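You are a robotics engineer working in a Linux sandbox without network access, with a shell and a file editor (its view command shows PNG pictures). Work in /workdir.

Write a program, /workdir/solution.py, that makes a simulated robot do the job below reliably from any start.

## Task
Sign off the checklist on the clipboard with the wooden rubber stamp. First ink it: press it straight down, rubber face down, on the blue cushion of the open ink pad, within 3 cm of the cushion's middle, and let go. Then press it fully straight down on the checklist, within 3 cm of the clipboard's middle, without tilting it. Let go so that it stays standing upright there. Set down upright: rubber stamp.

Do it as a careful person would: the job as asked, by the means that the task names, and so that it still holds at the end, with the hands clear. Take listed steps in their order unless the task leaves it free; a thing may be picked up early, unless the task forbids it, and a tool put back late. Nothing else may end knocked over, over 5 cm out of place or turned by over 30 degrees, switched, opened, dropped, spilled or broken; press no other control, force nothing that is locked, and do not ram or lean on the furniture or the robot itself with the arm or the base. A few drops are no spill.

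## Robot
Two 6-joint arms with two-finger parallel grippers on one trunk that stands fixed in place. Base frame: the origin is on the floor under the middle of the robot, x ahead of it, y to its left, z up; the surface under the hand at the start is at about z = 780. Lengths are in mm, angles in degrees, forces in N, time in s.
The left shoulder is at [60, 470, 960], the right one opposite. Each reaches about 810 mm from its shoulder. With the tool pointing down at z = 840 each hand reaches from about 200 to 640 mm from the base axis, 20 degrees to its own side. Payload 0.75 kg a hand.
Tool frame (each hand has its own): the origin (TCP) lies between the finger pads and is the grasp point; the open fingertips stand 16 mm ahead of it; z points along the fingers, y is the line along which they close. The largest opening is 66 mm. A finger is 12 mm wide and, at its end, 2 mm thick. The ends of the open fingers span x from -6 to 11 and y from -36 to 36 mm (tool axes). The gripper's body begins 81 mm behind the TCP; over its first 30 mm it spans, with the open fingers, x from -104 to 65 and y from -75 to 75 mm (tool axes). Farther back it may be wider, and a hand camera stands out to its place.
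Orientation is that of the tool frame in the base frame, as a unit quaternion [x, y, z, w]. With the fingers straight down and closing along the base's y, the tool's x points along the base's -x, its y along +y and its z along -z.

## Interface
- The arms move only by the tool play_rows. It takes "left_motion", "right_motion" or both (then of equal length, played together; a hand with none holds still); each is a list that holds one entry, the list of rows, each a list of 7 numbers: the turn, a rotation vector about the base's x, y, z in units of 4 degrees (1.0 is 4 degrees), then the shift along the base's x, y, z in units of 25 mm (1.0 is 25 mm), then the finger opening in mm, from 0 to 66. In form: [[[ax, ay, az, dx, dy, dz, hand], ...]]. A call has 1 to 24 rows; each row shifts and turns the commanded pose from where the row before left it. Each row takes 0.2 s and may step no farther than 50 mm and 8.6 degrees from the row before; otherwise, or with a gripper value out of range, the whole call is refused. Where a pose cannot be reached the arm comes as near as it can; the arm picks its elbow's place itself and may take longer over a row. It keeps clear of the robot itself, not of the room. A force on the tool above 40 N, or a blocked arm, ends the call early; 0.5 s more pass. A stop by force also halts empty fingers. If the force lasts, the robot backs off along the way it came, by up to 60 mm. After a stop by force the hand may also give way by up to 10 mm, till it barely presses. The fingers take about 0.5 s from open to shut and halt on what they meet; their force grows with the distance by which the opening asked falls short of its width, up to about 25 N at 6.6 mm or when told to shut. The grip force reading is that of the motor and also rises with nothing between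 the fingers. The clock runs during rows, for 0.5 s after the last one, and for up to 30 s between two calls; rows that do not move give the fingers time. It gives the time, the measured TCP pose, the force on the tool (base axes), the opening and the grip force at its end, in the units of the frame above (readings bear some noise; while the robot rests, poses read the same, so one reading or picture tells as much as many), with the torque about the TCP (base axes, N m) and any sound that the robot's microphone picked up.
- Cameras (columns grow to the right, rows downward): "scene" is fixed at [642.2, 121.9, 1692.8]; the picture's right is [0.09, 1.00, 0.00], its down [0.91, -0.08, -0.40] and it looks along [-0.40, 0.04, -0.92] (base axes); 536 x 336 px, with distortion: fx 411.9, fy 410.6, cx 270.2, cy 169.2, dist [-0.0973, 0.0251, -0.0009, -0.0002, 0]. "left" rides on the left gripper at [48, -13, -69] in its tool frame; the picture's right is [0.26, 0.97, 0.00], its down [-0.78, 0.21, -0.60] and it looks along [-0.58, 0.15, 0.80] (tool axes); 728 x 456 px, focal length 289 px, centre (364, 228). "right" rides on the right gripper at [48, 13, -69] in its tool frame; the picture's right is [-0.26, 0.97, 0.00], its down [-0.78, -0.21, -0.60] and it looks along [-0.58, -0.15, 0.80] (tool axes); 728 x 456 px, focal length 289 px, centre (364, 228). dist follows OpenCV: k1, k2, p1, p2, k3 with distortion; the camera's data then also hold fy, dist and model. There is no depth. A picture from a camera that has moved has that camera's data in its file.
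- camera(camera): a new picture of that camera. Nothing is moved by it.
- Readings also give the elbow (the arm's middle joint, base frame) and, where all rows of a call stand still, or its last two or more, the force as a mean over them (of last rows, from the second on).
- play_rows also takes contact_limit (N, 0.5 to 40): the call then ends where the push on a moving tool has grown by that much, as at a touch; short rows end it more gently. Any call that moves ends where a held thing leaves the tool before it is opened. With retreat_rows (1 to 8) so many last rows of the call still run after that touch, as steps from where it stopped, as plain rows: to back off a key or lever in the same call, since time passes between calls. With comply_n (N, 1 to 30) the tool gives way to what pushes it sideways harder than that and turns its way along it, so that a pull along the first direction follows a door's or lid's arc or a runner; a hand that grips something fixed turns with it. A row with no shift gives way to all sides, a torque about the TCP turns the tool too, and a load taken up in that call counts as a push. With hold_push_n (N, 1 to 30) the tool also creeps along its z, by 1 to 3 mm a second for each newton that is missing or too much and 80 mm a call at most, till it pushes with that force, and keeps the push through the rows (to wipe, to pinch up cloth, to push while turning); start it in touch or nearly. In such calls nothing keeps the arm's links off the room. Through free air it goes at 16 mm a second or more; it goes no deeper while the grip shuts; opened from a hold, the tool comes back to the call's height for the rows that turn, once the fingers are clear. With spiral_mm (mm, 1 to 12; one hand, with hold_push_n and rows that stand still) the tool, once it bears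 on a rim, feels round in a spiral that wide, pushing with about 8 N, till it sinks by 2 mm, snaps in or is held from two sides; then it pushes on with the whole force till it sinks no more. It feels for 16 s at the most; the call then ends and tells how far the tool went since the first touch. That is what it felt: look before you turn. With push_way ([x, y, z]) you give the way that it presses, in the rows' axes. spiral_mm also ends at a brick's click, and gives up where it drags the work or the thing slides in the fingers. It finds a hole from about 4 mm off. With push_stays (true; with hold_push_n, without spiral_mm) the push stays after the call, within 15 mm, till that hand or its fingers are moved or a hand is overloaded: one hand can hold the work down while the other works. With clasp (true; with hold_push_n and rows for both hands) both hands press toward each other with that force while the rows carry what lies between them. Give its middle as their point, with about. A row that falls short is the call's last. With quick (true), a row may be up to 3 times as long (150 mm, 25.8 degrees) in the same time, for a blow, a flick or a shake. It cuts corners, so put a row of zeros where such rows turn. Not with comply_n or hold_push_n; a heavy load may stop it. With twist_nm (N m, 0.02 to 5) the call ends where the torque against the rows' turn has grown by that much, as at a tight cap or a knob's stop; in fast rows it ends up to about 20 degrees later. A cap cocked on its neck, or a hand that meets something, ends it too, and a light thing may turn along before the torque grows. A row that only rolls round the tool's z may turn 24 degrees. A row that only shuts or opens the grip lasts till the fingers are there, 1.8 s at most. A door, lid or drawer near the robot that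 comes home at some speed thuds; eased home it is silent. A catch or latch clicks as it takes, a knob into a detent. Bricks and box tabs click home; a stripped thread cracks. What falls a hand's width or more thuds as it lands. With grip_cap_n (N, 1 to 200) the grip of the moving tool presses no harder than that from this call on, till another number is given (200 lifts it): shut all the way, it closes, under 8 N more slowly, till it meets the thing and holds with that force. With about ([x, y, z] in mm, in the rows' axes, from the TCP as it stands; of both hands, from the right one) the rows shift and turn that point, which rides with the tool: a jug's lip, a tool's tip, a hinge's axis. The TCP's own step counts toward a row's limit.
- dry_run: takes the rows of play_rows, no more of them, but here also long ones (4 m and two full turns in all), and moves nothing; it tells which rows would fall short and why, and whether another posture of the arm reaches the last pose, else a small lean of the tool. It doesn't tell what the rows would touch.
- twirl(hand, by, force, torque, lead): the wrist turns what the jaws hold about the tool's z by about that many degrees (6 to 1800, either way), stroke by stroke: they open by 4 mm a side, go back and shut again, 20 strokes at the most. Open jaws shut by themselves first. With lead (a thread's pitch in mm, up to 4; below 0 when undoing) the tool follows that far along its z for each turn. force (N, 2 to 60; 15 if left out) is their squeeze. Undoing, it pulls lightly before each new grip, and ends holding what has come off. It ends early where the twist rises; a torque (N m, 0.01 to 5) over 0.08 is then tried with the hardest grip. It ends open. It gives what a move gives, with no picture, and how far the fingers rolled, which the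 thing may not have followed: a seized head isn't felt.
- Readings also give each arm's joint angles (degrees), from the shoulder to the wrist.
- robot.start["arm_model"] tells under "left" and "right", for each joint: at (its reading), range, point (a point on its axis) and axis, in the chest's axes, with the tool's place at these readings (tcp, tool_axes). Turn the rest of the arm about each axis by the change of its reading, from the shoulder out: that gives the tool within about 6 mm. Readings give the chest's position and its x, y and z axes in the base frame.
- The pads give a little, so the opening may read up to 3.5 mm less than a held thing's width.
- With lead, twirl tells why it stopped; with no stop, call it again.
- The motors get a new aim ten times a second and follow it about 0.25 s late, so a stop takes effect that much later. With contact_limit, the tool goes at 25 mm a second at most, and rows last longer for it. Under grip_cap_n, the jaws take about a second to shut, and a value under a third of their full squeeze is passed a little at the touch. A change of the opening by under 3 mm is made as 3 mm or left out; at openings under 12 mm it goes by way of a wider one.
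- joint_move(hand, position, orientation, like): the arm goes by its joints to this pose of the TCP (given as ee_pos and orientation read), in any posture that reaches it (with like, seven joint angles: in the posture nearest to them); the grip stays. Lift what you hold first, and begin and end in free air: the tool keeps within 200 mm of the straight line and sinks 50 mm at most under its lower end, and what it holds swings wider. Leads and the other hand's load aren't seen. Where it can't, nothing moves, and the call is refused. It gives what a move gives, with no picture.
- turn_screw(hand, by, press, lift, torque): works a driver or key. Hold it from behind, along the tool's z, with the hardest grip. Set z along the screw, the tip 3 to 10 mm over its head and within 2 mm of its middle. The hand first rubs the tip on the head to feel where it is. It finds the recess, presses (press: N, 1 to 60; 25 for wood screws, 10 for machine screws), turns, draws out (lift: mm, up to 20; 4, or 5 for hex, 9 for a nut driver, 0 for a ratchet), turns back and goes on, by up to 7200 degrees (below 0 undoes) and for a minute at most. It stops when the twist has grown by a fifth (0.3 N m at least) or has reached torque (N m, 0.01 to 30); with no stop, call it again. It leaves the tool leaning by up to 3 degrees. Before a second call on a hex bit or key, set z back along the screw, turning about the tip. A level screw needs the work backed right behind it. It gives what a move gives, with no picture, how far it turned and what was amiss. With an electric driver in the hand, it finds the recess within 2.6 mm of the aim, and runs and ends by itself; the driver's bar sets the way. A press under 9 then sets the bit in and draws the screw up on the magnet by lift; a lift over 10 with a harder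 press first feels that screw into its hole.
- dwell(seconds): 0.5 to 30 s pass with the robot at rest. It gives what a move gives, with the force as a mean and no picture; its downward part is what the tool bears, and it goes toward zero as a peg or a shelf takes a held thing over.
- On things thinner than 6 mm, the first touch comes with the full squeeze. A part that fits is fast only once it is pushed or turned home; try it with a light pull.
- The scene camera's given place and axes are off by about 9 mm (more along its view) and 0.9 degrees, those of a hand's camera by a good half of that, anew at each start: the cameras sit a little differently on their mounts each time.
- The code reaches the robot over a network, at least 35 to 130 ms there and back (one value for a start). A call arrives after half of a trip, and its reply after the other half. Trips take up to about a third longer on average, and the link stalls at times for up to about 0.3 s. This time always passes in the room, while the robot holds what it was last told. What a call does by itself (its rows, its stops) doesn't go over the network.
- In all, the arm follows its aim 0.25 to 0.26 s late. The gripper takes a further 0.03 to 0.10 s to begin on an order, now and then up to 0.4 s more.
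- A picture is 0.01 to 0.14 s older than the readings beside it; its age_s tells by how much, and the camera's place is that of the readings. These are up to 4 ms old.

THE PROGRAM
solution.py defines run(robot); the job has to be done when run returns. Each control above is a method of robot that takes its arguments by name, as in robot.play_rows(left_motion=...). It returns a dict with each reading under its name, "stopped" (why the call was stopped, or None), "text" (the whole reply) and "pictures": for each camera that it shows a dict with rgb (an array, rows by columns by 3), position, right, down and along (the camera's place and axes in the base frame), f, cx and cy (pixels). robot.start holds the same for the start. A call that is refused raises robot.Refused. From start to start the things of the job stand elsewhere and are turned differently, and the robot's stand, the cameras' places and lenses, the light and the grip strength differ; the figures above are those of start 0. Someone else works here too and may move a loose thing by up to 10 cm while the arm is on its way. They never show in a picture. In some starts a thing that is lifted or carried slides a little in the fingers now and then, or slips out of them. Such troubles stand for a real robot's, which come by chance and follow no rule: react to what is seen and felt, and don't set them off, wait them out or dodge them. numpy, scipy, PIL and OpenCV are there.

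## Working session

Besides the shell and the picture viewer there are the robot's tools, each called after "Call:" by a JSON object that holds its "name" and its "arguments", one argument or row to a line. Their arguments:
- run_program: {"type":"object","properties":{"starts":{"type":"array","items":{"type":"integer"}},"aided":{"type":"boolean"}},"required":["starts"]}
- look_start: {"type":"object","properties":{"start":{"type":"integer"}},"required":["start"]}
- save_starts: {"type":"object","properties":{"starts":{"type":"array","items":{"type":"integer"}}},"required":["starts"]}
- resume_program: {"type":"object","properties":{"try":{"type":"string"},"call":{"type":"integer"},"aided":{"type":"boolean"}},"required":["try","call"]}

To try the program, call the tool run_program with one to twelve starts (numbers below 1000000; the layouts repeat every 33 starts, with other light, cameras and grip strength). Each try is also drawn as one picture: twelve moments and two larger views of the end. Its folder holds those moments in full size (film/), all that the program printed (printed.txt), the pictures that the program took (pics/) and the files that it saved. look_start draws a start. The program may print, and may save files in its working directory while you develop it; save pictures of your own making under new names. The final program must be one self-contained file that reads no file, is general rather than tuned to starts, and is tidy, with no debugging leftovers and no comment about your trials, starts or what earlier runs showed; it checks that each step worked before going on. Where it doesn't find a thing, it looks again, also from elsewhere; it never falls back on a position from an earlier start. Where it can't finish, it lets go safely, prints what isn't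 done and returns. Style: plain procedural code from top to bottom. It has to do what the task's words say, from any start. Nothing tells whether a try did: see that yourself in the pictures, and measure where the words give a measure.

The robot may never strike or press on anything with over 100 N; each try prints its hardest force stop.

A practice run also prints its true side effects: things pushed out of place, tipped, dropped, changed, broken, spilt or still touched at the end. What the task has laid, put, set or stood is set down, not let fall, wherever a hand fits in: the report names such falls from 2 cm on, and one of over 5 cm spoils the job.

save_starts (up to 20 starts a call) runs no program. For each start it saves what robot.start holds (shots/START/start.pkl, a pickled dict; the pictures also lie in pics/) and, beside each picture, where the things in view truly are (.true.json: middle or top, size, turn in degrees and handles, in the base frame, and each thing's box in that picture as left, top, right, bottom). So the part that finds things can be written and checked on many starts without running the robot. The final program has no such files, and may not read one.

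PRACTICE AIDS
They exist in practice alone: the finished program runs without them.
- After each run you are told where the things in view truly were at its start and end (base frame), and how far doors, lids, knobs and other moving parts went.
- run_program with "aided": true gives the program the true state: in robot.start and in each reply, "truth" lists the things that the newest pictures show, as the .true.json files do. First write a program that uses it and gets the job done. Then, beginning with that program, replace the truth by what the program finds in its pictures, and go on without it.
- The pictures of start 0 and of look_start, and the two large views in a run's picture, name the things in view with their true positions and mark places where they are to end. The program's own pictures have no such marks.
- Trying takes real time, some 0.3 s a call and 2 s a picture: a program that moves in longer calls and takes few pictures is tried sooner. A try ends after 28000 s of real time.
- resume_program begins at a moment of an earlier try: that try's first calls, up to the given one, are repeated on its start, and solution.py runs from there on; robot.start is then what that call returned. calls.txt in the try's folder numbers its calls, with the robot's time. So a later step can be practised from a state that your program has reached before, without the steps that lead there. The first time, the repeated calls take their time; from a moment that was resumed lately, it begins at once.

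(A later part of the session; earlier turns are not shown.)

```bash
cd /workdir && ls && wc -l src/*.py && cat mk.sh && cat src/a_head.py src/b_vision.py
```

```text
calib.py
calib2.py
calib3.py
calobs.pkl
calres.pkl
chk.py
col.py
crop.py
crops.png
data.py
dbg1.py
dbg2.py
dbg3.py
dbg4.py
dv.py
es.txt
ev4.py
ev5.py
evalhand.py
evalhover.py
evalhover2.py
evalhover3.py
evalplan.py
evalscene.py
evalvis.py
evs.py
final.py
fingcal.pkl
fitfing.py
fitfing2.py
fitmodel.py
hov.pkl
hov.py
land.py
lev.py
lv2.py
lvl.py
m.png
mk.sh
mont.py
o1.txt
o2.txt
pics
probe_lib.py
reach.py
rel.py
res.py
runs
sheet0.png
sheet1.png
sheet2.png
sheet3.png
shots
showfit.py
showheld.py
slide.py
solution.py
spans.py
src
src_bak1
src_bak2
src_bak3
start0
t.py
t1.py
t2.py
tab.py
tr.sh
vis0.py
   55 src/a_head.py
  377 src/b_vision.py
  208 src/c_arm.py
  292 src/d_job.py
   45 src/x_exp.py
   24 src/y_slip.py
   68 src/z_dev.py
 1069 total
#!/bin/sh
cd /workdir; cat src/a_head.py src/b_vision.py src/c_arm.py src/d_job.py > final.py
if [ "$1" = final ]; then cp final.py solution.py; else cat final.py src/z_dev.py > solution.py; fi
"""Ink the rubber stamp on its pad, then press it on the checklist and leave it standing.

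Things are found by fitting their known shapes to their outlines in the pictures:
roughly with the scene camera, then closely with the camera of the working hand.
A pose is a pair (position in mm, Rotation) in the base frame.
"""
import cv2
import numpy as np
from scipy.spatial.transform import Rotation as Rot

HANDS = ("left", "right")
UP = np.array([0.0, 0.0, 1.0])
RECTANGLE = np.array([[1, 1, 0], [-1, 1, 0], [-1, -1, 0], [1, -1, 0]])

# The work surface, and the flat targets on it: length, width, height of the top.
TABLE_Z = 780.0
WORK_X, WORK_Y = (200.0, 680.0), (-680.0, 680.0)
TARGETS = {"cushion": (100.0, 62.4, 794.0), "checklist": (298.0, 212.0, 784.0)}
PAPER_SHIFT = 6.4  # from the clipboard's middle to the paper's, away from the clip
CLIP = np.array([[x, y, z] for x in (105, 175) for y in (-70, 70) for z in (0, 16)])  # with a margin

# The stamp, from the middle of its rubber face: the wooden block and the turned handle.
BLOCK_HALF, BLOCK_Z, BLOCK_ROUNDING = (31.1, 15.0), (4.9, 16.4), 2.3
NECK = [(16, 9.3), (29, 7.7), (35, 7.0)]  # height, radius
BULB = [(35, 7.0), (57, 15.6), (61, 15.9), (65, 15.7), (69, 14.3), (73, 10.3), (78, 0.2)]
KNOB = np.array([0.0, 0.0, 61.0])
LABEL = np.vstack([RECTANGLE * [27.5, 2, 0] + [0, 16, z] for z in (1, 18)])  # on a long side, with a margin
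FOOT = np.vstack([RECTANGLE * [33, 17, 0] + z * UP for z in (0, 18)])  # block, label and rubber

# Corners of a finger's end in the tool frame, with y counted from its gripping face.
FINGER = np.array([[7.5, 2.2, 16.0], [7.9, -0.1, 16.0], [-1.9, -0.1, 16.0],
                   [-24.0, 6.0, -45.0], [20.2, 27.5, -45.0]])

# The arms. Beyond MAX_SPAN from shoulder to wrist the joints' friction swamps the force reading.
SHOULDER = {"left": np.array([60.0, 470.0, 960.0]), "right": np.array([60.0, -470.0, 960.0])}
UPPER_ARM, FOREARM, HAND_LENGTH, MAX_SPAN = 306.0, 300.0, 200.0, 580.0
GRIPPER_BODY = np.array([[x, y, -81.0] for x in (-104, 65) for y in (-75, 75)])
PLATFORM_X, PLATFORM_Z = 230.0, 850.0
GRIP_POINT = np.array([2.0, 0.0, 2.0])
OPEN, SHUT = 66.0, 0.0
PARK = {"left": np.array([280.0, 640.0, 1060.0]), "right": np.array([280.0, -640.0, 1060.0])}
SEARCH_SPOTS = [(300.0, 480.0), (300.0, 280.0), (280.0, 80.0), (400.0, 200.0), (420.0, 420.0)]
CLEAR_Z = 930.0  # at this height an empty hand passes over everything on the table

# Errors to be reckoned with in what a camera shows: mm in height, degrees of tilt.
SCENE_SLACK, HAND_SLACK = (8.0, 1.0), (10.0, 4.0)
INDEPENDENT_RAYS = 60  # neighbouring points of an outline share their errors

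MAX_TILT = 55  # degrees between the fingers and the stamp's handle
CARRY_Z = 887.0  # of the tool; the rubber face then rides about 45 mm over the table
FIRST_HOVER, HOVER = 35.0, 20.0  # of the rubber face over its place
FRICTION_N = 6.0  # what the force reads while the hand sinks through free air
PRESS_N, TOUCH_N = 12.0, 6.0  # for stamping, and for only setting down
ACCEPTED = {"cushion": 22.0, "checklist": 25.0}  # mm from the middle
ATTEMPTS = 7  # for each of the two steps


# ---------------------------------------------------------------- poses and shapes

def turn(axis, degrees):
    return Rot.from_euler(axis, degrees, degrees=True)


def place(pose, points):
    return pose[1].apply(points) + pose[0]


def compose(first, second):
    return place(first, second[0]), first[1] * second[1]


def relative(frame, pose):
    """A pose as seen from another."""
    return frame[1].inv().apply(pose[0] - frame[0]), frame[1].inv() * pose[1]


def lean(pose):
    """Degrees between a pose's z axis and the vertical."""
    return np.degrees(np.arccos(np.clip(pose[1].apply(UP)[2], -1, 1)))


def heading(pose):
    x = pose[1].apply([1.0, 0.0, 0.0])
    return np.degrees(np.arctan2(x[1], x[0]))


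def wrap(degrees, period=360.0):
    return (degrees + period / 2) % period - period / 2


def stamp_shape():
    """The stamp's wood as convex parts, each given by its corner points."""
    signs = 2 * np.indices((2, 2, 2)).reshape(3, -1).T - 1
    core = np.array([*BLOCK_HALF, (BLOCK_Z[1] - BLOCK_Z[0]) / 2]) - BLOCK_ROUNDING
    rounding = BLOCK_ROUNDING * np.vstack([np.eye(3), (1 - np.eye(3)) / np.sqrt(2)])
    block = np.vstack([signs * (core + bulge) for bulge in rounding]) + UP * np.mean(BLOCK_Z)
    around = np.linspace(0, 2 * np.pi, 28, endpoint=False)
    turned = [np.vstack([np.c_[r * np.cos(around), r * np.sin(around), np.full(28, z)] for z, r in part])
              for part in (NECK, BULB)]
    return [block, *turned]


def target_shape(name):
    """The blue of the cushion, or the paper from the clipboard's middle with x toward the clip."""
    length, width, _ = TARGETS[name]
    return [RECTANGLE * [length / 2, width / 2, 0] - [PAPER_SHIFT * (name == "checklist"), 0, 0]]


def footprint_shape():
    """The room that the stamp needs on the table."""
    return [RECTANGLE * [BLOCK_HALF[0] + 8, BLOCK_HALF[1] + 8, 0]]


def finger_shape(opening):
    return [(FINGER + [0, opening / 2, 0]) * [1, side, 1] for side in (1, -1)]


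# ---------------------------------------------------------------- pictures

def make_view(picture, last_green=(70.0, 68.0, 42.0)):
    """A picture's geometry, and its pixels sorted by colour relative to the table's green."""
    rgb = cv2.GaussianBlur(picture["rgb"].astype(np.float32), (0, 0), 0.8) + 1
    r, g, b = cv2.split(rgb)
    olive = (g > 1.3 * b) & (np.abs(r / g - 1.04) < 0.15) & (g > 35) & (g < 125)
    green = np.median(rgb[olive], axis=0) if olive.mean() > 0.03 else np.array(last_green)
    red = r - g * green[0] / green[1]
    yellow = (1 - b / g) / (1 - green[2] / green[1])

    def past_half(level):
        return level > cv2.dilate(level, np.ones((5, 5))) / 2

    wood = (red > 0.11 * g) & (red > 7) & (yellow > 0.5) & past_half(red)
    f = picture["f"]
    return {
        "eye": np.array(picture["position"], float),
        "axes": np.array([picture["right"], picture["down"], picture["along"]], float),
        "lens": np.array([[f, 0, picture["cx"]], [0, picture.get("fy", f), picture["cy"]], [0, 0, 1]]),
        "dist": np.array(picture.get("dist", np.zeros(5)), float),
        "green": green,
        "grey": np.array(picture["rgb"][:, :, 1], np.uint8),
        "contrast": np.linalg.norm(np.dstack([cv2.Sobel(rgb, -1, 1, 0), cv2.Sobel(rgb, -1, 0, 1)]), axis=2),
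        "table": (np.abs(red) < 0.07 * g) & (yellow > 0.65) & (g < 1.5 * green[1]),
        "dark": (np.abs(g - b) < 0.45 * (green[1] - green[2])) & (rgb.max(axis=2) < 1.15 * green[1]),
        "rim": (g < 1.6 * green[1]) & (b < 1.4 * r),
        "stamp": wood,
        "lit wood": wood & (r > 1.25 * green[0]),
        "cushion": (b > 1.4 * r) & (b > 1.15 * g) & (b - r > 20) & past_half(b - r),
        "checklist": (g > 1.9 * green[1]) & (yellow < 0.6) & (b < 1.3 * r) & past_half(g) & ~wood,
        "covers": [],
    }


def rays(view, pixels):
    flat = cv2.undistortPoints(np.array(pixels, float).reshape(-1, 1, 2), view["lens"], view["dist"])
    way = np.c_[flat[:, 0], np.ones(len(flat))] @ view["axes"]
    return way / np.linalg.norm(way, axis=1, keepdims=True)


def sample(view, mask, points):
    """The mask's values where the points appear; 0 for points outside the picture."""
    seen = (points - view["eye"]) @ view["axes"].T
    ahead = seen[:, 2] > 0.5 * np.linalg.norm(seen, axis=1)
    seen[~ahead] = UP
    if view["dist"].any():
        pixels = cv2.projectPoints(seen, np.zeros(3), np.zeros(3), view["lens"], view["dist"])[0][:, 0]
    else:
        pixels = (seen / seen[:, 2:]) @ view["lens"][:2].T
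    u, v = np.round(pixels).astype(int).T
    inside = ahead & (u >= 0) & (v >= 0) & (u < mask.shape[1]) & (v < mask.shape[0])
    return np.where(inside, mask[v * inside, u * inside], 0)


def on_plane(view, way, height):
    """Where rays meet a level plane; far away for those that never do."""
    return view["eye"] + way * ((height - view["eye"][2]) / np.minimum(way[:, 2], -1e-3))[:, None]


def in_work_area(points):
    x, y = np.atleast_2d(points)[:, :2].T
    return (x > WORK_X[0]) & (x < WORK_X[1]) & (y > WORK_Y[0]) & (y < WORK_Y[1])


def grown(mask, pixels):
    return cv2.dilate(mask.astype(np.uint8), np.ones((2 * pixels + 1,) * 2)) > 0


def wood_patches(view):
    """Contours of the wood-coloured patches, freed of offshoots much thinner than the stamp's neck."""
    radius = int(3 * view["lens"][0, 0] / max(view["eye"][2] - TABLE_Z, 150))
    disc = cv2.getStructuringElement(cv2.MORPH_ELLIPSE, (2 * radius + 1,) * 2)
    return blobs(cv2.morphologyEx(filled(view, blobs(view["stamp"], 30)), cv2.MORPH_OPEN, disc), 30)


def blobs(mask, least):
    """Outer contours of the mask's patches that hold at least so many pixels."""
    contours = cv2.findContours(mask.astype(np.uint8), cv2.RETR_EXTERNAL, cv2.CHAIN_APPROX_NONE)[0]
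    return [c[:, 0] for c in contours if cv2.contourArea(c) >= least]


def miss(view, parts, way):
    """By how many pixels rays pass outside the outline of convex parts (below 0: inside)."""
    nearest = np.full(len(way), np.inf)
    for corners in parts:
        corners = corners - view["eye"]
        middle = corners.mean(axis=0)
        if len(corners) > 4:
            across = np.cross(middle, [0.6, 0.64, 0.48])
            flat = corners @ np.c_[across, np.cross(middle, across) / np.linalg.norm(middle)]
            flat = 1000 * flat / (corners @ middle)[:, None]
            corners = corners[cv2.convexHull(flat.astype(np.float32), returnPoints=False)[:, 0]]
        normals = np.cross(corners, np.roll(corners, -1, axis=0))
        normals *= (-np.sign(normals @ middle) / (np.linalg.norm(normals, axis=1) + 1e-9))[:, None]
        nearest = np.minimum(nearest, (way @ normals.T).max(axis=1))
    return nearest * view["lens"][0, 0]


def on_edge(view, contour):
    """A contour's pixels, each moved across it to where the colour changes fastest."""
    along = np.roll(contour, -2, axis=0) - np.roll(contour, 2, axis=0)
    outward = along[:, ::-1] * [-1, 1] / (np.linalg.norm(along, axis=1, keepdims=True) + 1e-6)
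    probes = (contour[:, None] + np.arange(-1, 2.3, 0.2)[:, None] * outward[:, None]).astype(np.float32)
    contrast = cv2.remap(view["contrast"], probes, None, cv2.INTER_CUBIC)
    return probes[np.arange(len(contour)), contrast.argmax(axis=1)]


def outline(view, contours, hidden=None, most=300):
    """Rays along contours, but not at the picture's border, at the fingers or where hidden."""
    usable = np.pad(np.ones_like(view["table"])[3:-3, 3:-3], 3)
    if hidden is not None:
        usable &= ~hidden
    pixels = [pixel for c in contours for pixel in on_edge(view, c)[usable[c[:, 1], c[:, 0]]]]
    if not pixels:
        return np.zeros((0, 3))
    way = rays(view, pixels)
    way = way[miss(view, view["covers"], way) > 2.5]
    return way[::len(way) // most + 1]


def fit(view, shape, way, guess, spread, widths, pivot=(0, 0, 0), inside_weight=1.0):
    """Move a shape from a guessed pose till its outline lies on the rays.

    spread says how far the guess may be off (x, y, z in mm; turns about them in degrees).
    widths are the distances in pixels, one a round, beyond which a ray hardly counts.
    Gives the pose and the share of the rays that lie on the outline.
    """
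    centre = place(guess, pivot)

    def posed(step):
        rot = Rot.from_rotvec(step[3:], degrees=True) * guess[1]
        return centre + step[:3] - rot.apply(pivot), rot

    def errors(step):
        pose = posed(step)
        return miss(view, [place(pose, part) for part in shape], way)

    step, prior = np.zeros(6), 1 / np.square(spread, dtype=float)
    for width in np.repeat(widths, 3):
        error = errors(step)
        slope = np.column_stack([(errors(step + 0.02 * e) - error) / 0.02 for e in np.eye(6)])
        weight = np.where(error > 0, 1, inside_weight) / (width + error ** 2 / width) ** 2
        weight *= INDEPENDENT_RAYS / len(way)
        normal = slope.T @ (slope * weight[:, None]) + np.diag(prior)
        step -= np.linalg.solve(normal, slope.T @ (weight * error) + prior * step)
    tolerance = 0.7 + 0.4 * view["lens"][0, 0] / np.linalg.norm(centre - view["eye"])
    return posed(step), np.mean(np.abs(errors(step)) < tolerance)


def shows(view, colour, shape, pose):
    """The share of a shape's uncovered place in the picture that has a colour; 1 if none is seen."""
    mix = np.random.default_rng(0)
    inner = [mix.dirichlet(np.full(len(part), 4.0 / len(part)), 150) @ part for part in shape]
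    points = place(pose, np.vstack(inner))
    way = points - view["eye"]
    points = points[miss(view, view["covers"], way / np.linalg.norm(way, axis=1, keepdims=True)) > 0]
    seen = sample(view, np.ones_like(view[colour]), points) if len(points) else np.zeros(1)
    return sample(view, view[colour], points).sum() / seen.sum() if seen.any() else 1.0


def cover(view, stamp):
    """Note in a view that the stamp hides what lies behind it."""
    view["covers"] += [place(stamp, part) for part in (*stamp_shape(), FOOT)]


# ---------------------------------------------------------------- finding things

def target_patches(view, name, guess=None):
    """Contours of a target's colour in the work area, or of those that reach well into a guessed place."""
    length, width, height = TARGETS[name]
    kept = []
    for contour in blobs(view[name], 40):
        points = on_plane(view, rays(view, contour), height)
        if guess is None:
            belongs = in_work_area(points).mean() > 0.6
        else:
            local = np.abs(guess[1].inv().apply(points - guess[0])[:, :2]) / [length / 2, width / 2]
            belongs = np.mean(local.max(axis=1) < 0.85) > 0.03 or np.median(local.max(axis=1)) < 1.1
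        if belongs:
            kept.append(contour)
    return kept


def filled(view, contours):
    return cv2.drawContours(np.zeros_like(view["grey"]), contours, -1, 1, -1)


def square_up(view, name, guess):
    """A target's guessed pose, turned till its axes run along the straight lines seen on it."""
    ends = cv2.createLineSegmentDetector().detect(view["grey"])[0]
    if ends is None:
        return guess
    first, last = ends.reshape(-1, 2, 2).transpose(1, 0, 2)
    length, middle = np.linalg.norm(first - last, axis=1), rays(view, (first + last) / 2)
    normal = np.cross(rays(view, first), rays(view, last))
    inside = sample(view, grown(filled(view, target_patches(view, name, guess)), 12), view["eye"] + middle)
    keep = (inside > 0) & (length > 8) & (miss(view, view["covers"], middle) > 4)
    length, middle, normal = length[keep], middle[keep], normal[keep]
    normal /= np.linalg.norm(normal, axis=1, keepdims=True)
    best, lattice = np.zeros(3), np.indices((17, 17, 17)).reshape(3, -1).T - 8
    for step in (2.0, 0.7, 0.2):
        turns = best + step * lattice
        axes = (Rot.from_rotvec(turns, degrees=True) * guess[1]).as_matrix()[:, :, :2]
        askew = np.degrees(np.abs(normal @ axes) / np.sqrt(1.001 - (middle @ axes) ** 2)).min(axis=2)
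        agreement = np.exp(-askew ** 2 / 2 / ((25 / length) ** 2 + 0.1 + step ** 2)) @ np.sqrt(length / 20)
        best = turns[np.argmax(agreement - np.sum((turns / [2, 2, 4]) ** 2, axis=1) / 2)]
    return guess[0], Rot.from_rotvec(best, degrees=True) * guess[1]


def track_target(view, name, guess, spread):
    """Fit the cushion or the checklist near a guess. Gives its pose and the fit's share, or None and 0."""
    shape = target_shape(name)
    hidden = None
    if name == "checklist":
        hidden = ~grown(view["rim"], 3)
        view = {**view, "covers": [*view["covers"], place(guess, CLIP)]}
    way = outline(view, target_patches(view, name, guess), hidden)
    if len(way) < 20:
        return None, 0
    pose, share = fit(view, shape, way, guess, spread, (30, 15, 8, 4, 2, 1.5), inside_weight=0.3)
    plausible = (np.all(np.abs(pose[0] - guess[0]) < 4 * np.array(spread[:3]))
                 and lean(relative(guess, pose)) < 3 * spread[3]
                 and shows(view, "table", shape, pose) < 0.05)
    return (pose, share) if share > 0.5 and plausible else (None, 0)


def find_target(view, name, slack):
    """The pose of the cushion or the checklist, or None. slack: the view's error (mm, degrees)."""
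    length, width, height = TARGETS[name]
    contours = target_patches(view, name)
    if not contours:
        return None
    patches = filled(view, contours)

    # Slide the rectangle over a top view: onto its own colour, and off the bare table.
    cell = 5.0
    x, y = np.meshgrid(np.arange(WORK_X[0] - 100, WORK_X[1] + 100, cell),
                       np.arange(WORK_Y[0] - 100, WORK_Y[1] + 100, cell))
    grid = np.c_[x.ravel(), y.ravel(), np.full(x.size, height)]
    evidence = sample(view, patches - view["table"].astype(np.float32), grid).reshape(x.shape)
    half = int(np.hypot(length, width) / 2 / cell) + 1
    u, v = np.meshgrid(*[np.arange(-half, half + 1) * cell] * 2)
    found = []
    for yaw in np.arange(0, 180, 5):
        cos, sin = np.cos(np.radians(yaw)), np.sin(np.radians(yaw))
        kernel = (np.abs(u * cos + v * sin) < length / 2) & (np.abs(v * cos - u * sin) < width / 2)
        score = cv2.filter2D(evidence.astype(np.float32), -1, kernel.astype(np.float32)).ravel()
        found.append((score.max(), yaw, grid[score.argmax()]))
    _, yaw, middle = max(found, key=lambda entry: entry[0])
    spread = (60, 60, slack[0], slack[1], slack[1], 30)
    fits = [track_target(view, name, (middle, turn("z", yaw + quarter)), spread)
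            for quarter in ((0, 90, 180, 270) if name == "checklist" else (0, 90))]

    # The board reaches farther beyond the paper at the clip's end.
    beyond = [[length / 2 + 5, y, 0] for y in range(-90, 91, 10)]
    return max((f for f in fits if f[0]), default=(None, 0),
               key=lambda f: f[1] - 0.1 * sample(view, view["table"], place(f[0], beyond)).mean())[0]


def has_moved(name, before, after):
    """Whether a target and the bare table have changed places between two views of a fixed camera."""
    changed = (before[name] & after["table"]) | (after[name] & before["table"])
    area = sum(cv2.contourArea(contour) for contour in target_patches(before, name))
    return cv2.medianBlur(changed.astype(np.uint8), 3).sum() > 0.02 * area


def resting_poses():
    """The ways in which the stamp can stand or lie, each with the height of its face's middle."""
    ways = [(turn("z", yaw), 0.0) for yaw in range(0, 180, 45)]
    ways += [(turn("z", yaw) * turn("x", 90), 15.5) for yaw in range(0, 360, 45)]
    ways += [(turn("z", yaw) * turn("y", 106), 30.0) for yaw in range(0, 360, 45)]
    return ways


def find_stamp(view, slack, floor=TABLE_Z):
    """The pose of the stamp where it stands or lies at about a height, or None."""
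    shape, middle = stamp_shape(), np.array([0.0, 0.0, 35.0])
    best, best_share = None, 0.5
    for contour in wood_patches(view):
        moments = cv2.moments(contour)
        sight = rays(view, [[moments["m10"] / moments["m00"], moments["m01"] / moments["m00"]]])
        spot = on_plane(view, sight, floor + 35)[0]
        area = moments["m00"] * (np.linalg.norm(spot - view["eye"]) / view["lens"][0, 0]) ** 2
        left, top, wide, high = cv2.boundingRect(contour)
        lit = view["lit wood"][top:top + high, left:left + wide].sum() / moments["m00"]
        way = outline(view, [contour])
        if not (in_work_area(spot)[0] and 900 < area < 12000 and lit > 0.2 and len(way) > 25):
            continue
        for rest, foot in resting_poses():
            offset = rest.apply(middle)
            guess = (on_plane(view, sight, floor + foot + offset[2])[0] - offset, rest)
            if lean(guess) > 45 and best_share > 0.7 and lean(best) < 45:
                break
            pose, share = fit(view, shape, way, guess, (30, 30, slack[0], slack[1], slack[1], 30),
                              (12, 6, 3, 1.5), middle)
            if (share > best_share and abs(pose[0][2] - guess[0][2]) < 4 * slack[0]
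                    and shows(view, "stamp", shape, pose) > 0.75):
                best, best_share = pose, share
    return best


def track_stamp(view, guess, spread):
    """Fit the stamp near a guess. Gives its pose and the fit's share, or None and 0."""
    shape = stamp_shape()
    parts = [place(guess, part) for part in shape]
    contours = [c for c in wood_patches(view) if np.median(miss(view, parts, rays(view, c))) < 15]
    way, pose = outline(view, contours), guess
    for widths in ((12, 6), (6, 3, 1.5)):
        facing = np.sign(relative(pose, (view["eye"], pose[1]))[0][1])
        unlabelled = way[miss(view, [place(pose, LABEL * [1, facing, 1])], way) > 0]
        if len(unlabelled) < 60:
            return None, 0
        pose, share = fit(view, shape, unlabelled, pose, spread, widths, KNOB, inside_weight=0.5)
    return (pose, share) if share > 0.4 and shows(view, "stamp", shape, pose) > 0.7 else (None, 0)
```

```bash
cd /workdir && cat src/c_arm.py
```

```text
# ---------------------------------------------------------------- the arms

def tool_rot(bearing, tilt):
    """Fingers down, then leaned by tilt toward the bearing; the camera is on the underside."""
    return turn("z", bearing) * turn("y", 180 - tilt)


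def wrist_offset(hand, pose):
    """The way from the shoulder to the wrist."""
    return pose[0] - HAND_LENGTH * pose[1].apply(UP) - SHOULDER[hand]


def strain(hand, pose):
    """How awkward a tool pose is for an arm: 0 is easy, infinite is not to be used."""
    position, axes = pose[0], pose[1].as_matrix()
    wrist = wrist_offset(hand, pose)
    span = np.linalg.norm(wrist)
    if not 230 < span < MAX_SPAN:
        return np.inf
    out = np.array([wrist[0], wrist[1], 0.0]) / np.hypot(wrist[0], wrist[1])
    side = np.array([-out[1], out[0], 0.0])
    rise = np.arcsin(wrist[2] / span) + np.arccos(
        (UPPER_ARM ** 2 + span ** 2 - FOREARM ** 2) / (2 * UPPER_ARM * span))
    forearm = (wrist - UPPER_ARM * (np.cos(rise) * out + np.sin(rise) * UP)) / FOREARM
    hinge = np.cross(forearm, axes[:, 2])
    bend = np.degrees(np.arccos(np.clip(forearm @ axes[:, 2], -1, 1)))
    twist = abs(np.degrees(np.arctan2(np.cross(side, hinge) @ forearm, side @ hinge)))
    roll = abs(np.degrees(np.arctan2(np.cross(hinge, axes[:, 1]) @ axes[:, 2], hinge @ axes[:, 1])))
    body = position + GRIPPER_BODY @ axes.T
    floor = np.where(body[:, 0] < PLATFORM_X, PLATFORM_Z, TABLE_Z) + 22
    if not 20 < bend < 112 or twist > 115 or roll > 155 or np.any(body[:, 2] < floor):
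        return np.inf
    return max(span - 520, 0) ** 2 / 90 + max(40 - bend, 0) + max(roll - 60, 0) / 8 + twist / 15


def route(hand, start, goal, steps):
    """Poses on the straight way from start to goal, turning the way that the wrist can."""
    def outward(position):
        x, y, _ = position - SHOULDER[hand]
        return np.degrees(np.arctan2(y, x))

    def split(pose):
        closing = pose[1].apply([0.0, 1.0, 0.0])
        bearing = np.degrees(np.arctan2(-closing[0], closing[1]))
        return wrap(bearing - outward(pose[0])), turn("z", -bearing) * pose[1]

    (swing0, rest0), (swing1, rest1) = split(start), split(goal)
    change = (rest1 * rest0.inv()).as_rotvec()
    poses = []
    for part in np.linspace(0, 1, steps + 1):
        position = start[0] + part * (goal[0] - start[0])
        bearing = outward(position) + swing0 + part * (swing1 - swing0)
        poses.append((position, turn("z", bearing) * Rot.from_rotvec(part * change) * rest0))
    return poses


def degrees_apart(first, second):
    return np.degrees((first[1] * second[1].inv()).magnitude())


def shifted(pose, by):
    return pose[0] + by, pose[1]


def tool_pose(bot, hand):
    return np.array(bot["read"][hand + "_ee_pos"]), Rot.from_quat(bot["read"][hand + "_orientation"])


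def play(bot, hand, poses):
    """Move the arm's aim by the steps between poses. False if the robot stopped or refused it."""
    rows = [[*((b[1] * a[1].inv()).as_rotvec(degrees=True) / 4).tolist(),
             *((b[0] - a[0]) / 25).tolist(), bot["opening"][hand]] for a, b in zip(poses, poses[1:])]
    for first in range(0, len(rows), 24):
        try:
            bot["read"] = bot["robot"].play_rows(**{hand + "_motion": [rows[first:first + 24]]})
        except bot["robot"].Refused:
            return False
        if bot["read"]["stopped"]:
            return False
    return True


def holds_stamp(bot, hand):
    return 24 < bot["read"][hand + "_opening"] < 36


def move(bot, hand, goal, within=8.0, pace=30.0):
    """Go to a pose, adding what the soft joints fall short. True if the tool got near it."""
    stops = 0
    for _ in range(7):
        start = tool_pose(bot, hand)
        coarse = route(hand, start, goal, 12)
        steps = max(np.linalg.norm(goal[0] - start[0]) / pace,
                    12 * max(map(degrees_apart, coarse, coarse[1:])) / (pace / 5))
        stops += not play(bot, hand, route(hand, start, goal, int(steps) + 1))
        if stops > 1 or (bot["opening"][hand] == SHUT and not holds_stamp(bot, hand)):
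            return False
        now = tool_pose(bot, hand)
        if np.linalg.norm(goal[0] - now[0]) < within and degrees_apart(goal, now) < 1 + within / 3:
            return True
    return np.linalg.norm(goal[0] - now[0]) < within + 8


def wait(bot, hand):
    play(bot, hand, [tool_pose(bot, hand)] * 3)


def set_fingers(bot, hand, opening):
    bot["opening"][hand] = opening
    wait(bot, hand)


def rise_to(bot, hand, height):
    pose = tool_pose(bot, hand)
    if pose[0][2] < height - 10:
        move(bot, hand, shifted(pose, UP * (height - pose[0][2])), within=15, pace=20)


def park(bot, hand):
    """Take an arm up and aside, out of the scene camera's sight of the table."""
    if np.linalg.norm(tool_pose(bot, hand)[0] - PARK[hand]) > 30:
        rise_to(bot, hand, CLEAR_Z)
        move(bot, hand, (PARK[hand], tool_rot(0, 0)), within=20, pace=35)


# ---------------------------------------------------------------- looking

def look(bot, camera):
    """A new view. For a hand's camera it also holds the tool's pose and the fingers' shape."""
    view = make_view(bot["robot"].camera(camera=camera)["pictures"][camera], bot["green"][camera])
    bot["green"][camera] = view["green"]
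    mount, rot = bot["mount"][camera], Rot.identity()
    if camera in HANDS:
        rot = Rot.from_matrix(view["axes"].T @ mount["axes"])
        view["tool"] = (view["eye"] - rot.apply(mount["given"]), rot)
        view["covers"] = [place(view["tool"], part)
                          for part in finger_shape(bot["read"][camera + "_opening"])]
    view["eye"] = view["eye"] + rot.apply(mount["error"])
    return view


def mount_error(view):
    """How far a hand's camera sits from where the view has it, from the fingers' outlines."""
    points, outward = [], []
    for finger in view["covers"][:2]:
        for a, b, length in ((0, 4, 0.3), (1, 2, 1.0), (2, 3, 0.5)):
            normal = np.cross(finger[a] - view["eye"], finger[b] - view["eye"])
            normal *= np.sign(normal @ (finger[a] - finger.mean(axis=0))) / np.linalg.norm(normal)
            points += list(finger[a] + np.linspace(0, length, 16)[:, None] * (finger[b] - finger[a]))
            outward += [normal] * 16
    error = np.zeros(3)
    lattice = (np.indices((17, 17, 17)).reshape(3, -1).T - 8) * [1, 1, 2] @ view["axes"]
    for step, band in ((1.6, 1.5), (0.4, 0.8), (0.1, 0.7)):
        errors = error + step * lattice
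        moved = np.array(points) - errors[:, None]
        dark = cv2.GaussianBlur(view["dark"].astype(np.float32), (0, 0), 1.5 * band)
        inside, outside = (sample(view, dark, (moved + side * band * np.array(outward)).reshape(-1, 3))
                           for side in (-1, 1))
        contrast = (inside - outside).reshape(len(errors), 6, 16).mean(axis=2)
        best = contrast.sum(axis=1).argmax()
        error = errors[best]
    clear = contrast[best].min() > 0.25 and contrast[best].mean() > 0.7
    return view["tool"][1].inv().apply(error) if clear else None


def calibrate(bot, hand):
    """Measure once where a hand's camera sits; the background changes from look to look."""
    mount = bot["mount"][hand]
    for sideways in (0, 50, -50, 100):
        if mount["known"]:
            break
        if sideways:
            rise_to(bot, hand, CLEAR_Z)
            inward = -np.sign(SHOULDER[hand][1])
            move(bot, hand, (np.array([300, inward * (sideways - 200), 1000]), tool_rot(0, 0)), within=20)
        error = mount_error(look(bot, hand))
        if error is not None:
            mount.update(error=error, known=True)
    return mount["known"]


def find_missing(view, found, slack, floor):
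    """Fill in the poses that are still missing from a view."""
    for name in found:
        if found[name] is None and name != "stamp":
            found[name] = find_target(view, name, slack)
        elif found[name] is None:
            found[name] = find_stamp(view, slack, floor)
            if found[name] is not None:
                cover(view, found[name])


def survey(bot, name):
    """Park both arms and find the stamp and a target; the hands search for what stays unseen."""
    for hand in HANDS:
        park(bot, hand)
    view, found = look(bot, "scene"), {"stamp": None, name: None}
    find_missing(view, found, SCENE_SLACK, bot["floor"])
    for hand in HANDS:
        for x, y in SEARCH_SPOTS:
            if all(found.values()):
                break
            move(bot, hand, (np.array([x, y * np.sign(SHOULDER[hand][1]), 1040]), tool_rot(0, 0)), within=20)
            find_missing(look(bot, hand), found, HAND_SLACK, bot["floor"])
        park(bot, hand)
    return found["stamp"], found[name], view
```

```bash
cd /workdir && cat src/d_job.py
```

```text
# ---------------------------------------------------------------- planning

def grip_pose(stamp, rot):
    """Where a tool of this orientation takes the knob, with its tips off the table."""
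    position = place(stamp, KNOB) - rot.apply(GRIP_POINT)
    if lean(stamp) > 45:
        position = position - 7 * rot.apply(UP)
    return position, rot


def viewing_pose(grip):
    return place(grip, [30.0, 0.0, -90.0]), grip[1]


def settled(pose, height):
    """An upright thing's pose without the tilt and the height error that a camera's view adds."""
    return (np.array([*pose[0][:2], height]), turn("z", heading(pose))) if lean(pose) < 20 else pose


def plan_transfer(stamp, spot, failed, yaw=None, leeway=0.0):
    """The easiest hand and grip for standing the stamp on a spot, or None if there is none.

    Grips like those of the failed plans count as harder. yaw is the wanted heading of the
    block there; leeway says how far short of the spot it may stand when the reach is long.
    """
    best = None
    yaws = np.arange(0, 360, 15) if yaw is None else yaw + np.array([0, 180, -12, 12, 168, 192])
    for hand in HANDS:
        way = (spot - SHOULDER[hand]) * [1, 1, 0]
        short = -way / np.linalg.norm(way) * np.clip(np.linalg.norm(way) - 690, 0, leeway)
        for tilt in range(0, MAX_TILT + 1, 5):
            if best is not None and best["cost"] < tilt:
                break
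            for bearing in range(0, 360, 15):
                hold = tool_rot(bearing, tilt)
                grip = grip_pose(stamp, stamp[1] * hold)
                cost = tilt + strain(hand, grip)
                cost += 12 * sum(plan["hand"] == hand and degrees_apart(plan["grip"], grip) < 20 for plan in failed)
                if (not np.isfinite(cost) or abs(grip[1].apply([0, 1, 0])[2]) > 0.2
                        or not np.isfinite(strain(hand, viewing_pose(grip)))):
                    continue
                for end_yaw in yaws:
                    end = grip_pose((spot + short, turn("z", end_yaw)), turn("z", end_yaw) * hold)
                    total = cost + strain(hand, end) + degrees_apart(grip, end) / 20
                    total += 0 if yaw is None else abs(wrap(end_yaw - yaw, 180)) / 2
                    if not np.isfinite(total) or (best is not None and total >= best["cost"]):
                        continue
                    carried = route(hand, shifted(grip, 35 * UP), shifted(end, 35 * UP), 8)
                    if all(np.isfinite(strain(hand, pose)) for pose in carried):
                        best = {"cost": total, "hand": hand, "stamp": stamp, "grip": grip,
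                                "end": (spot + short, turn("z", end_yaw))}
    return best


def free_spot(view):
    """The patch of bare table that both arms reach most easily, or None."""
    cell = 5.0
    x, y = np.meshgrid(np.arange(*WORK_X, cell), np.arange(*WORK_Y, cell))
    grid = np.c_[x.ravel(), y.ravel(), np.full(x.size, TABLE_Z)]
    bare = sample(view, view["table"], grid).reshape(x.shape).astype(np.uint8)
    bare = cv2.medianBlur(bare, 3)
    room = cell * cv2.distanceTransform(np.pad(bare, 1), cv2.DIST_L2, 5)[1:-1, 1:-1].ravel()
    reach = np.max([np.linalg.norm(grid - SHOULDER[hand], axis=1) for hand in HANDS], axis=0)
    best = np.argmin(np.where(room > 50, reach - 1.5 * np.minimum(room, 70), np.inf))
    return grid[best] if room[best] > 50 else None


# ---------------------------------------------------------------- handling the stamp

def survey_error(plan, stamp):
    """How far from its surveyed place a hand sees the stamp."""
    return (place(stamp, KNOB) - place(plan["stamp"], KNOB)) * [1, 1, 0]


def register_scene(bot, error):
    """Correct the scene camera's place by an error that a hand saw. False if it is too large for that."""
    mount = bot["mount"]["scene"]
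    credible = bool(np.linalg.norm(error) < (20 if mount["known"] else 55))
    mount.update(error=(mount["error"] + error) * credible, known=credible)
    return credible


def pick_up(bot, plan):
    """Steer the fingers round the knob and shut them. Gives the pose in which the stamp was, or None."""
    hand, rot = plan["hand"], plan["grip"][1]
    viewpoint = viewing_pose(plan["grip"])
    rise_to(bot, hand, CLEAR_Z)
    move(bot, hand, shifted(viewpoint, UP * max(CLEAR_Z + 20 - viewpoint[0][2], 0)), within=20, pace=35)
    if not calibrate(bot, hand):
        return None
    move(bot, hand, viewpoint, within=12)
    stamp = find_stamp(look(bot, hand), HAND_SLACK, bot["floor"])
    if stamp is None:
        return None
    if degrees_apart(stamp, plan["stamp"]) > 90:  # the block looks the same from both sides
        stamp = (stamp[0], stamp[1] * turn("z", 180))
    if np.linalg.norm(survey_error(plan, stamp)) > 60 or degrees_apart(stamp, plan["stamp"]) > 25:
        return None
    for back in (45, 0, 0, 0, 0):
        grip = grip_pose(stamp, rot)
        if not move(bot, hand, shifted(grip, -back * rot.apply(UP)), within=5 if back else 1.5, pace=12):
            return None
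        view = look(bot, hand)
        stamp, _ = track_stamp(view, stamp, (6, 6, 6, 3, 3, 5))
        if stamp is None:
            return None
        off = np.abs(relative(view["tool"], grip_pose(stamp, rot))[0])
        if np.all(off < [2.0, 2.5, 4.0]):
            break
    if np.any(off > [4.0, 6.0, 7.0]) or not register_scene(bot, survey_error(plan, stamp)):
        return None
    bot["held"] = relative(view["tool"], stamp)
    set_fingers(bot, hand, SHUT)
    return stamp if holds_stamp(bot, hand) and look_holding(bot, hand) else None


def look_holding(bot, hand):
    """A view in which the held stamp is measured anew, as it may slide; None if it is not there."""
    view = look(bot, hand)
    stamp, share = track_stamp(view, compose(view["tool"], bot["held"]), (1, 1, 1, 1, 1, 1))
    for swing in (0, 20, -20):
        guess = compose(view["tool"], compose((np.zeros(3), turn("y", swing)), bot["held"]))
        slid, slid_share = track_stamp(view, guess, (5, 5, 5, 6, 6, 6))
        if slid_share > share + 0.07:
            stamp, share = slid, slid_share
    if stamp is None:
        return None
    bot["held"] = relative(view["tool"], stamp)
    cover(view, stamp)
    return view


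def tool_for(bot, stamp):
    """The tool pose that puts the held stamp at a pose."""
    return compose(stamp, relative(bot["held"], (np.zeros(3), Rot.identity())))


def line_up(bot, hand, spot, name, target):
    """Bring the rubber face level and close over a spot on a target. Gives the gap left, or None."""
    for gap in (FIRST_HOVER, *[HOVER] * 5):
        goal = tool_for(bot, shifted(spot, gap * UP))
        if np.linalg.norm(wrist_offset(hand, goal)) > MAX_SPAN + 12:
            return None
        if not move(bot, hand, goal, within=2.5 if gap == HOVER else 8, pace=18):
            return None
        view = look_holding(bot, hand)
        if view is None:
            return None
        if name in TARGETS and gap > HOVER:
            level = square_up(view, name, target)
            seen, share = track_target(view, name, level, (6, 6, 5, 0.5, 0.5, 0.5))
            shift = np.clip(seen[0] - target[0], -12, 12) * [1, 1, 0] if share > 0.8 else 0
            spot = (spot[0] + shift, level[1] * target[1].inv() * spot[1])
        there = relative(spot, compose(view["tool"], bot["held"]))
        if np.hypot(*there[0][:2]) < 4 and lean(there) < 2 and gap == HOVER:
            break
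    if name != "checklist" and shows(view, name, footprint_shape(), spot) < 0.8:
        return None
    return there[0][2] if np.hypot(*there[0][:2]) < 9 and lean(there) < 5 else None


def press_down(bot, hand, gap, force):
    """Lower the stamp straight down till it bears with a force, then take that force off."""
    anchor, free_air, steps_back, pressed = tool_pose(bot, hand), FRICTION_N, [], False
    for _ in range(40):
        now = tool_pose(bot, hand)
        aim = (np.array([*(anchor[0][:2] + now[0][:2]) / 2, now[0][2] - 4]), anchor[1])
        stopped = not play(bot, hand, [now, aim])
        if not holds_stamp(bot, hand):
            return False
        if stopped:  # the robot has backed off, so come down again more gently
            steps_back, force = [], max(force / 2, TOUCH_N)
            continue
        steps_back.insert(0, [aim, now])
        height, push = tool_pose(bot, hand)[0][2], bot["read"][hand + "_force"][2]
        depth = anchor[0][2] - height
        if now[0][2] - height > 2.8 and depth < gap:
            free_air = push
        if depth > gap - 10 and push > free_air + (force if depth < gap + 16 else 2):
            pressed = push > free_air + force / 2
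            break
    wait(bot, hand)
    lowest = tool_pose(bot, hand)[0][2]
    for step in steps_back:
        play(bot, hand, step)
        if bot["read"][hand + "_force"][2] < FRICTION_N / 2 or tool_pose(bot, hand)[0][2] > lowest + 0.7:
            break
    return pressed and holds_stamp(bot, hand)


def let_go(bot, hand):
    """Open the fingers and lift them straight off the knob."""
    set_fingers(bot, hand, OPEN)
    move(bot, hand, shifted(tool_pose(bot, hand), 50 * UP), within=12, pace=10)


def put_back(bot, hand, origin):
    """Set the held stamp down again at the pose where it was taken."""
    rise_to(bot, hand, CARRY_Z)
    above = tool_for(bot, origin)
    move(bot, hand, shifted(above, (CARRY_Z - above[0][2]) * UP), pace=18)
    if holds_stamp(bot, hand):
        look_holding(bot, hand)
        down = tool_for(bot, origin)
        move(bot, hand, shifted(down, HOVER * UP), within=3, pace=10)
        press_down(bot, hand, tool_pose(bot, hand)[0][2] - down[0][2], TOUCH_N)


def transfer(bot, plan, name, target, surveyed):
    """Carry the stamp to its place and press it down, or else put it back. True if it was pressed."""
    hand, pressed = plan["hand"], False
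    origin = pick_up(bot, plan)
    if origin is not None:
        # The standing stamp shows how places and the level appear to this arm.
        slope = origin[1] * turn("z", -heading(origin)) if lean(origin) < 8 else Rot.identity()
        spot, target = ((p[0] + survey_error(plan, origin), slope * p[1]) for p in (plan["end"], target))
        taken, gap = tool_pose(bot, hand), None
        if move(bot, hand, shifted(taken, (CARRY_Z - taken[0][2]) * UP), pace=10):
            gap = line_up(bot, hand, spot, name, target)
        if name == "checklist" and has_moved(name, surveyed, look(bot, "scene")):
            gap = None
        if gap is not None:
            pressed = press_down(bot, hand, gap, PRESS_N if name in TARGETS else TOUCH_N)
            bot["floor"] = target[0][2]
        elif holds_stamp(bot, hand):
            put_back(bot, hand, origin)
    let_go(bot, hand)
    return pressed


def stands_on(stamp, target, name):
    """Whether the stamp stands upright near the target's middle."""
    there = relative(target, stamp)
    return bool(np.hypot(*there[0][:2]) < ACCEPTED[name] and lean(there) < 10)


def stamp_on(bot, name):
    """Press the stamp on a target and leave it standing there. True once that is seen."""
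    pressed, failed = False, []
    for attempts_left in reversed(range(ATTEMPTS + 1)):
        stamp, target, view = survey(bot, name)
        if stamp is None or target is None:
            print("Cannot find the", "stamp." if stamp is None else name + ".")
            return False
        if pressed and stands_on(stamp, target, name):
            return True
        if not attempts_left:
            return False
        stamp, target = settled(stamp, bot["floor"]), settled(target, TARGETS[name][2])
        if len(failed) >= 3:
            plan = None
        elif name == "cushion":
            plan = plan_transfer(stamp, target[0], failed, yaw=heading(target))
        else:
            plan = plan_transfer(stamp, target[0], failed, leeway=15.0)
        pressed = plan is not None and transfer(bot, plan, name, target, view)

        # Where no grip reaches both places, stand the stamp between the arms and take it anew.
        if plan is None:
            spot = free_spot(view)
            plan = None if spot is None else plan_transfer(stamp, spot, failed)
            if plan is None:
                print("No arm can take the stamp toward the", name + ".")
                return False
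            if transfer(bot, plan, "table", plan["end"], view):
                failed = []
                continue
        if not pressed:
            failed.append(plan)


def run(robot):
    bot = {"robot": robot, "read": robot.start, "opening": dict.fromkeys(HANDS, OPEN),
           "floor": TABLE_Z, "green": {}, "mount": {}}
    for camera, picture in robot.start["pictures"].items():
        view = make_view(picture)
        bot["green"][camera] = view["green"]
        bot["mount"][camera] = {"error": np.zeros(3), "known": False}
        if camera in HANDS:
            position, rot = tool_pose(bot, camera)
            bot["mount"][camera].update(given=rot.inv().apply(view["eye"] - position),
                                        axes=rot.inv().apply(view["axes"]))
    if not stamp_on(bot, "cushion"):
        print("Not done: the stamp is not inked, and the checklist is not stamped.")
    elif not stamp_on(bot, "checklist"):
        print("Not done: the stamp is inked, but does not stand pressed on the checklist.")
    else:
        print("Done: the stamp was inked and stands on the checklist.")
    for hand in HANDS:
        park(bot, hand)
```

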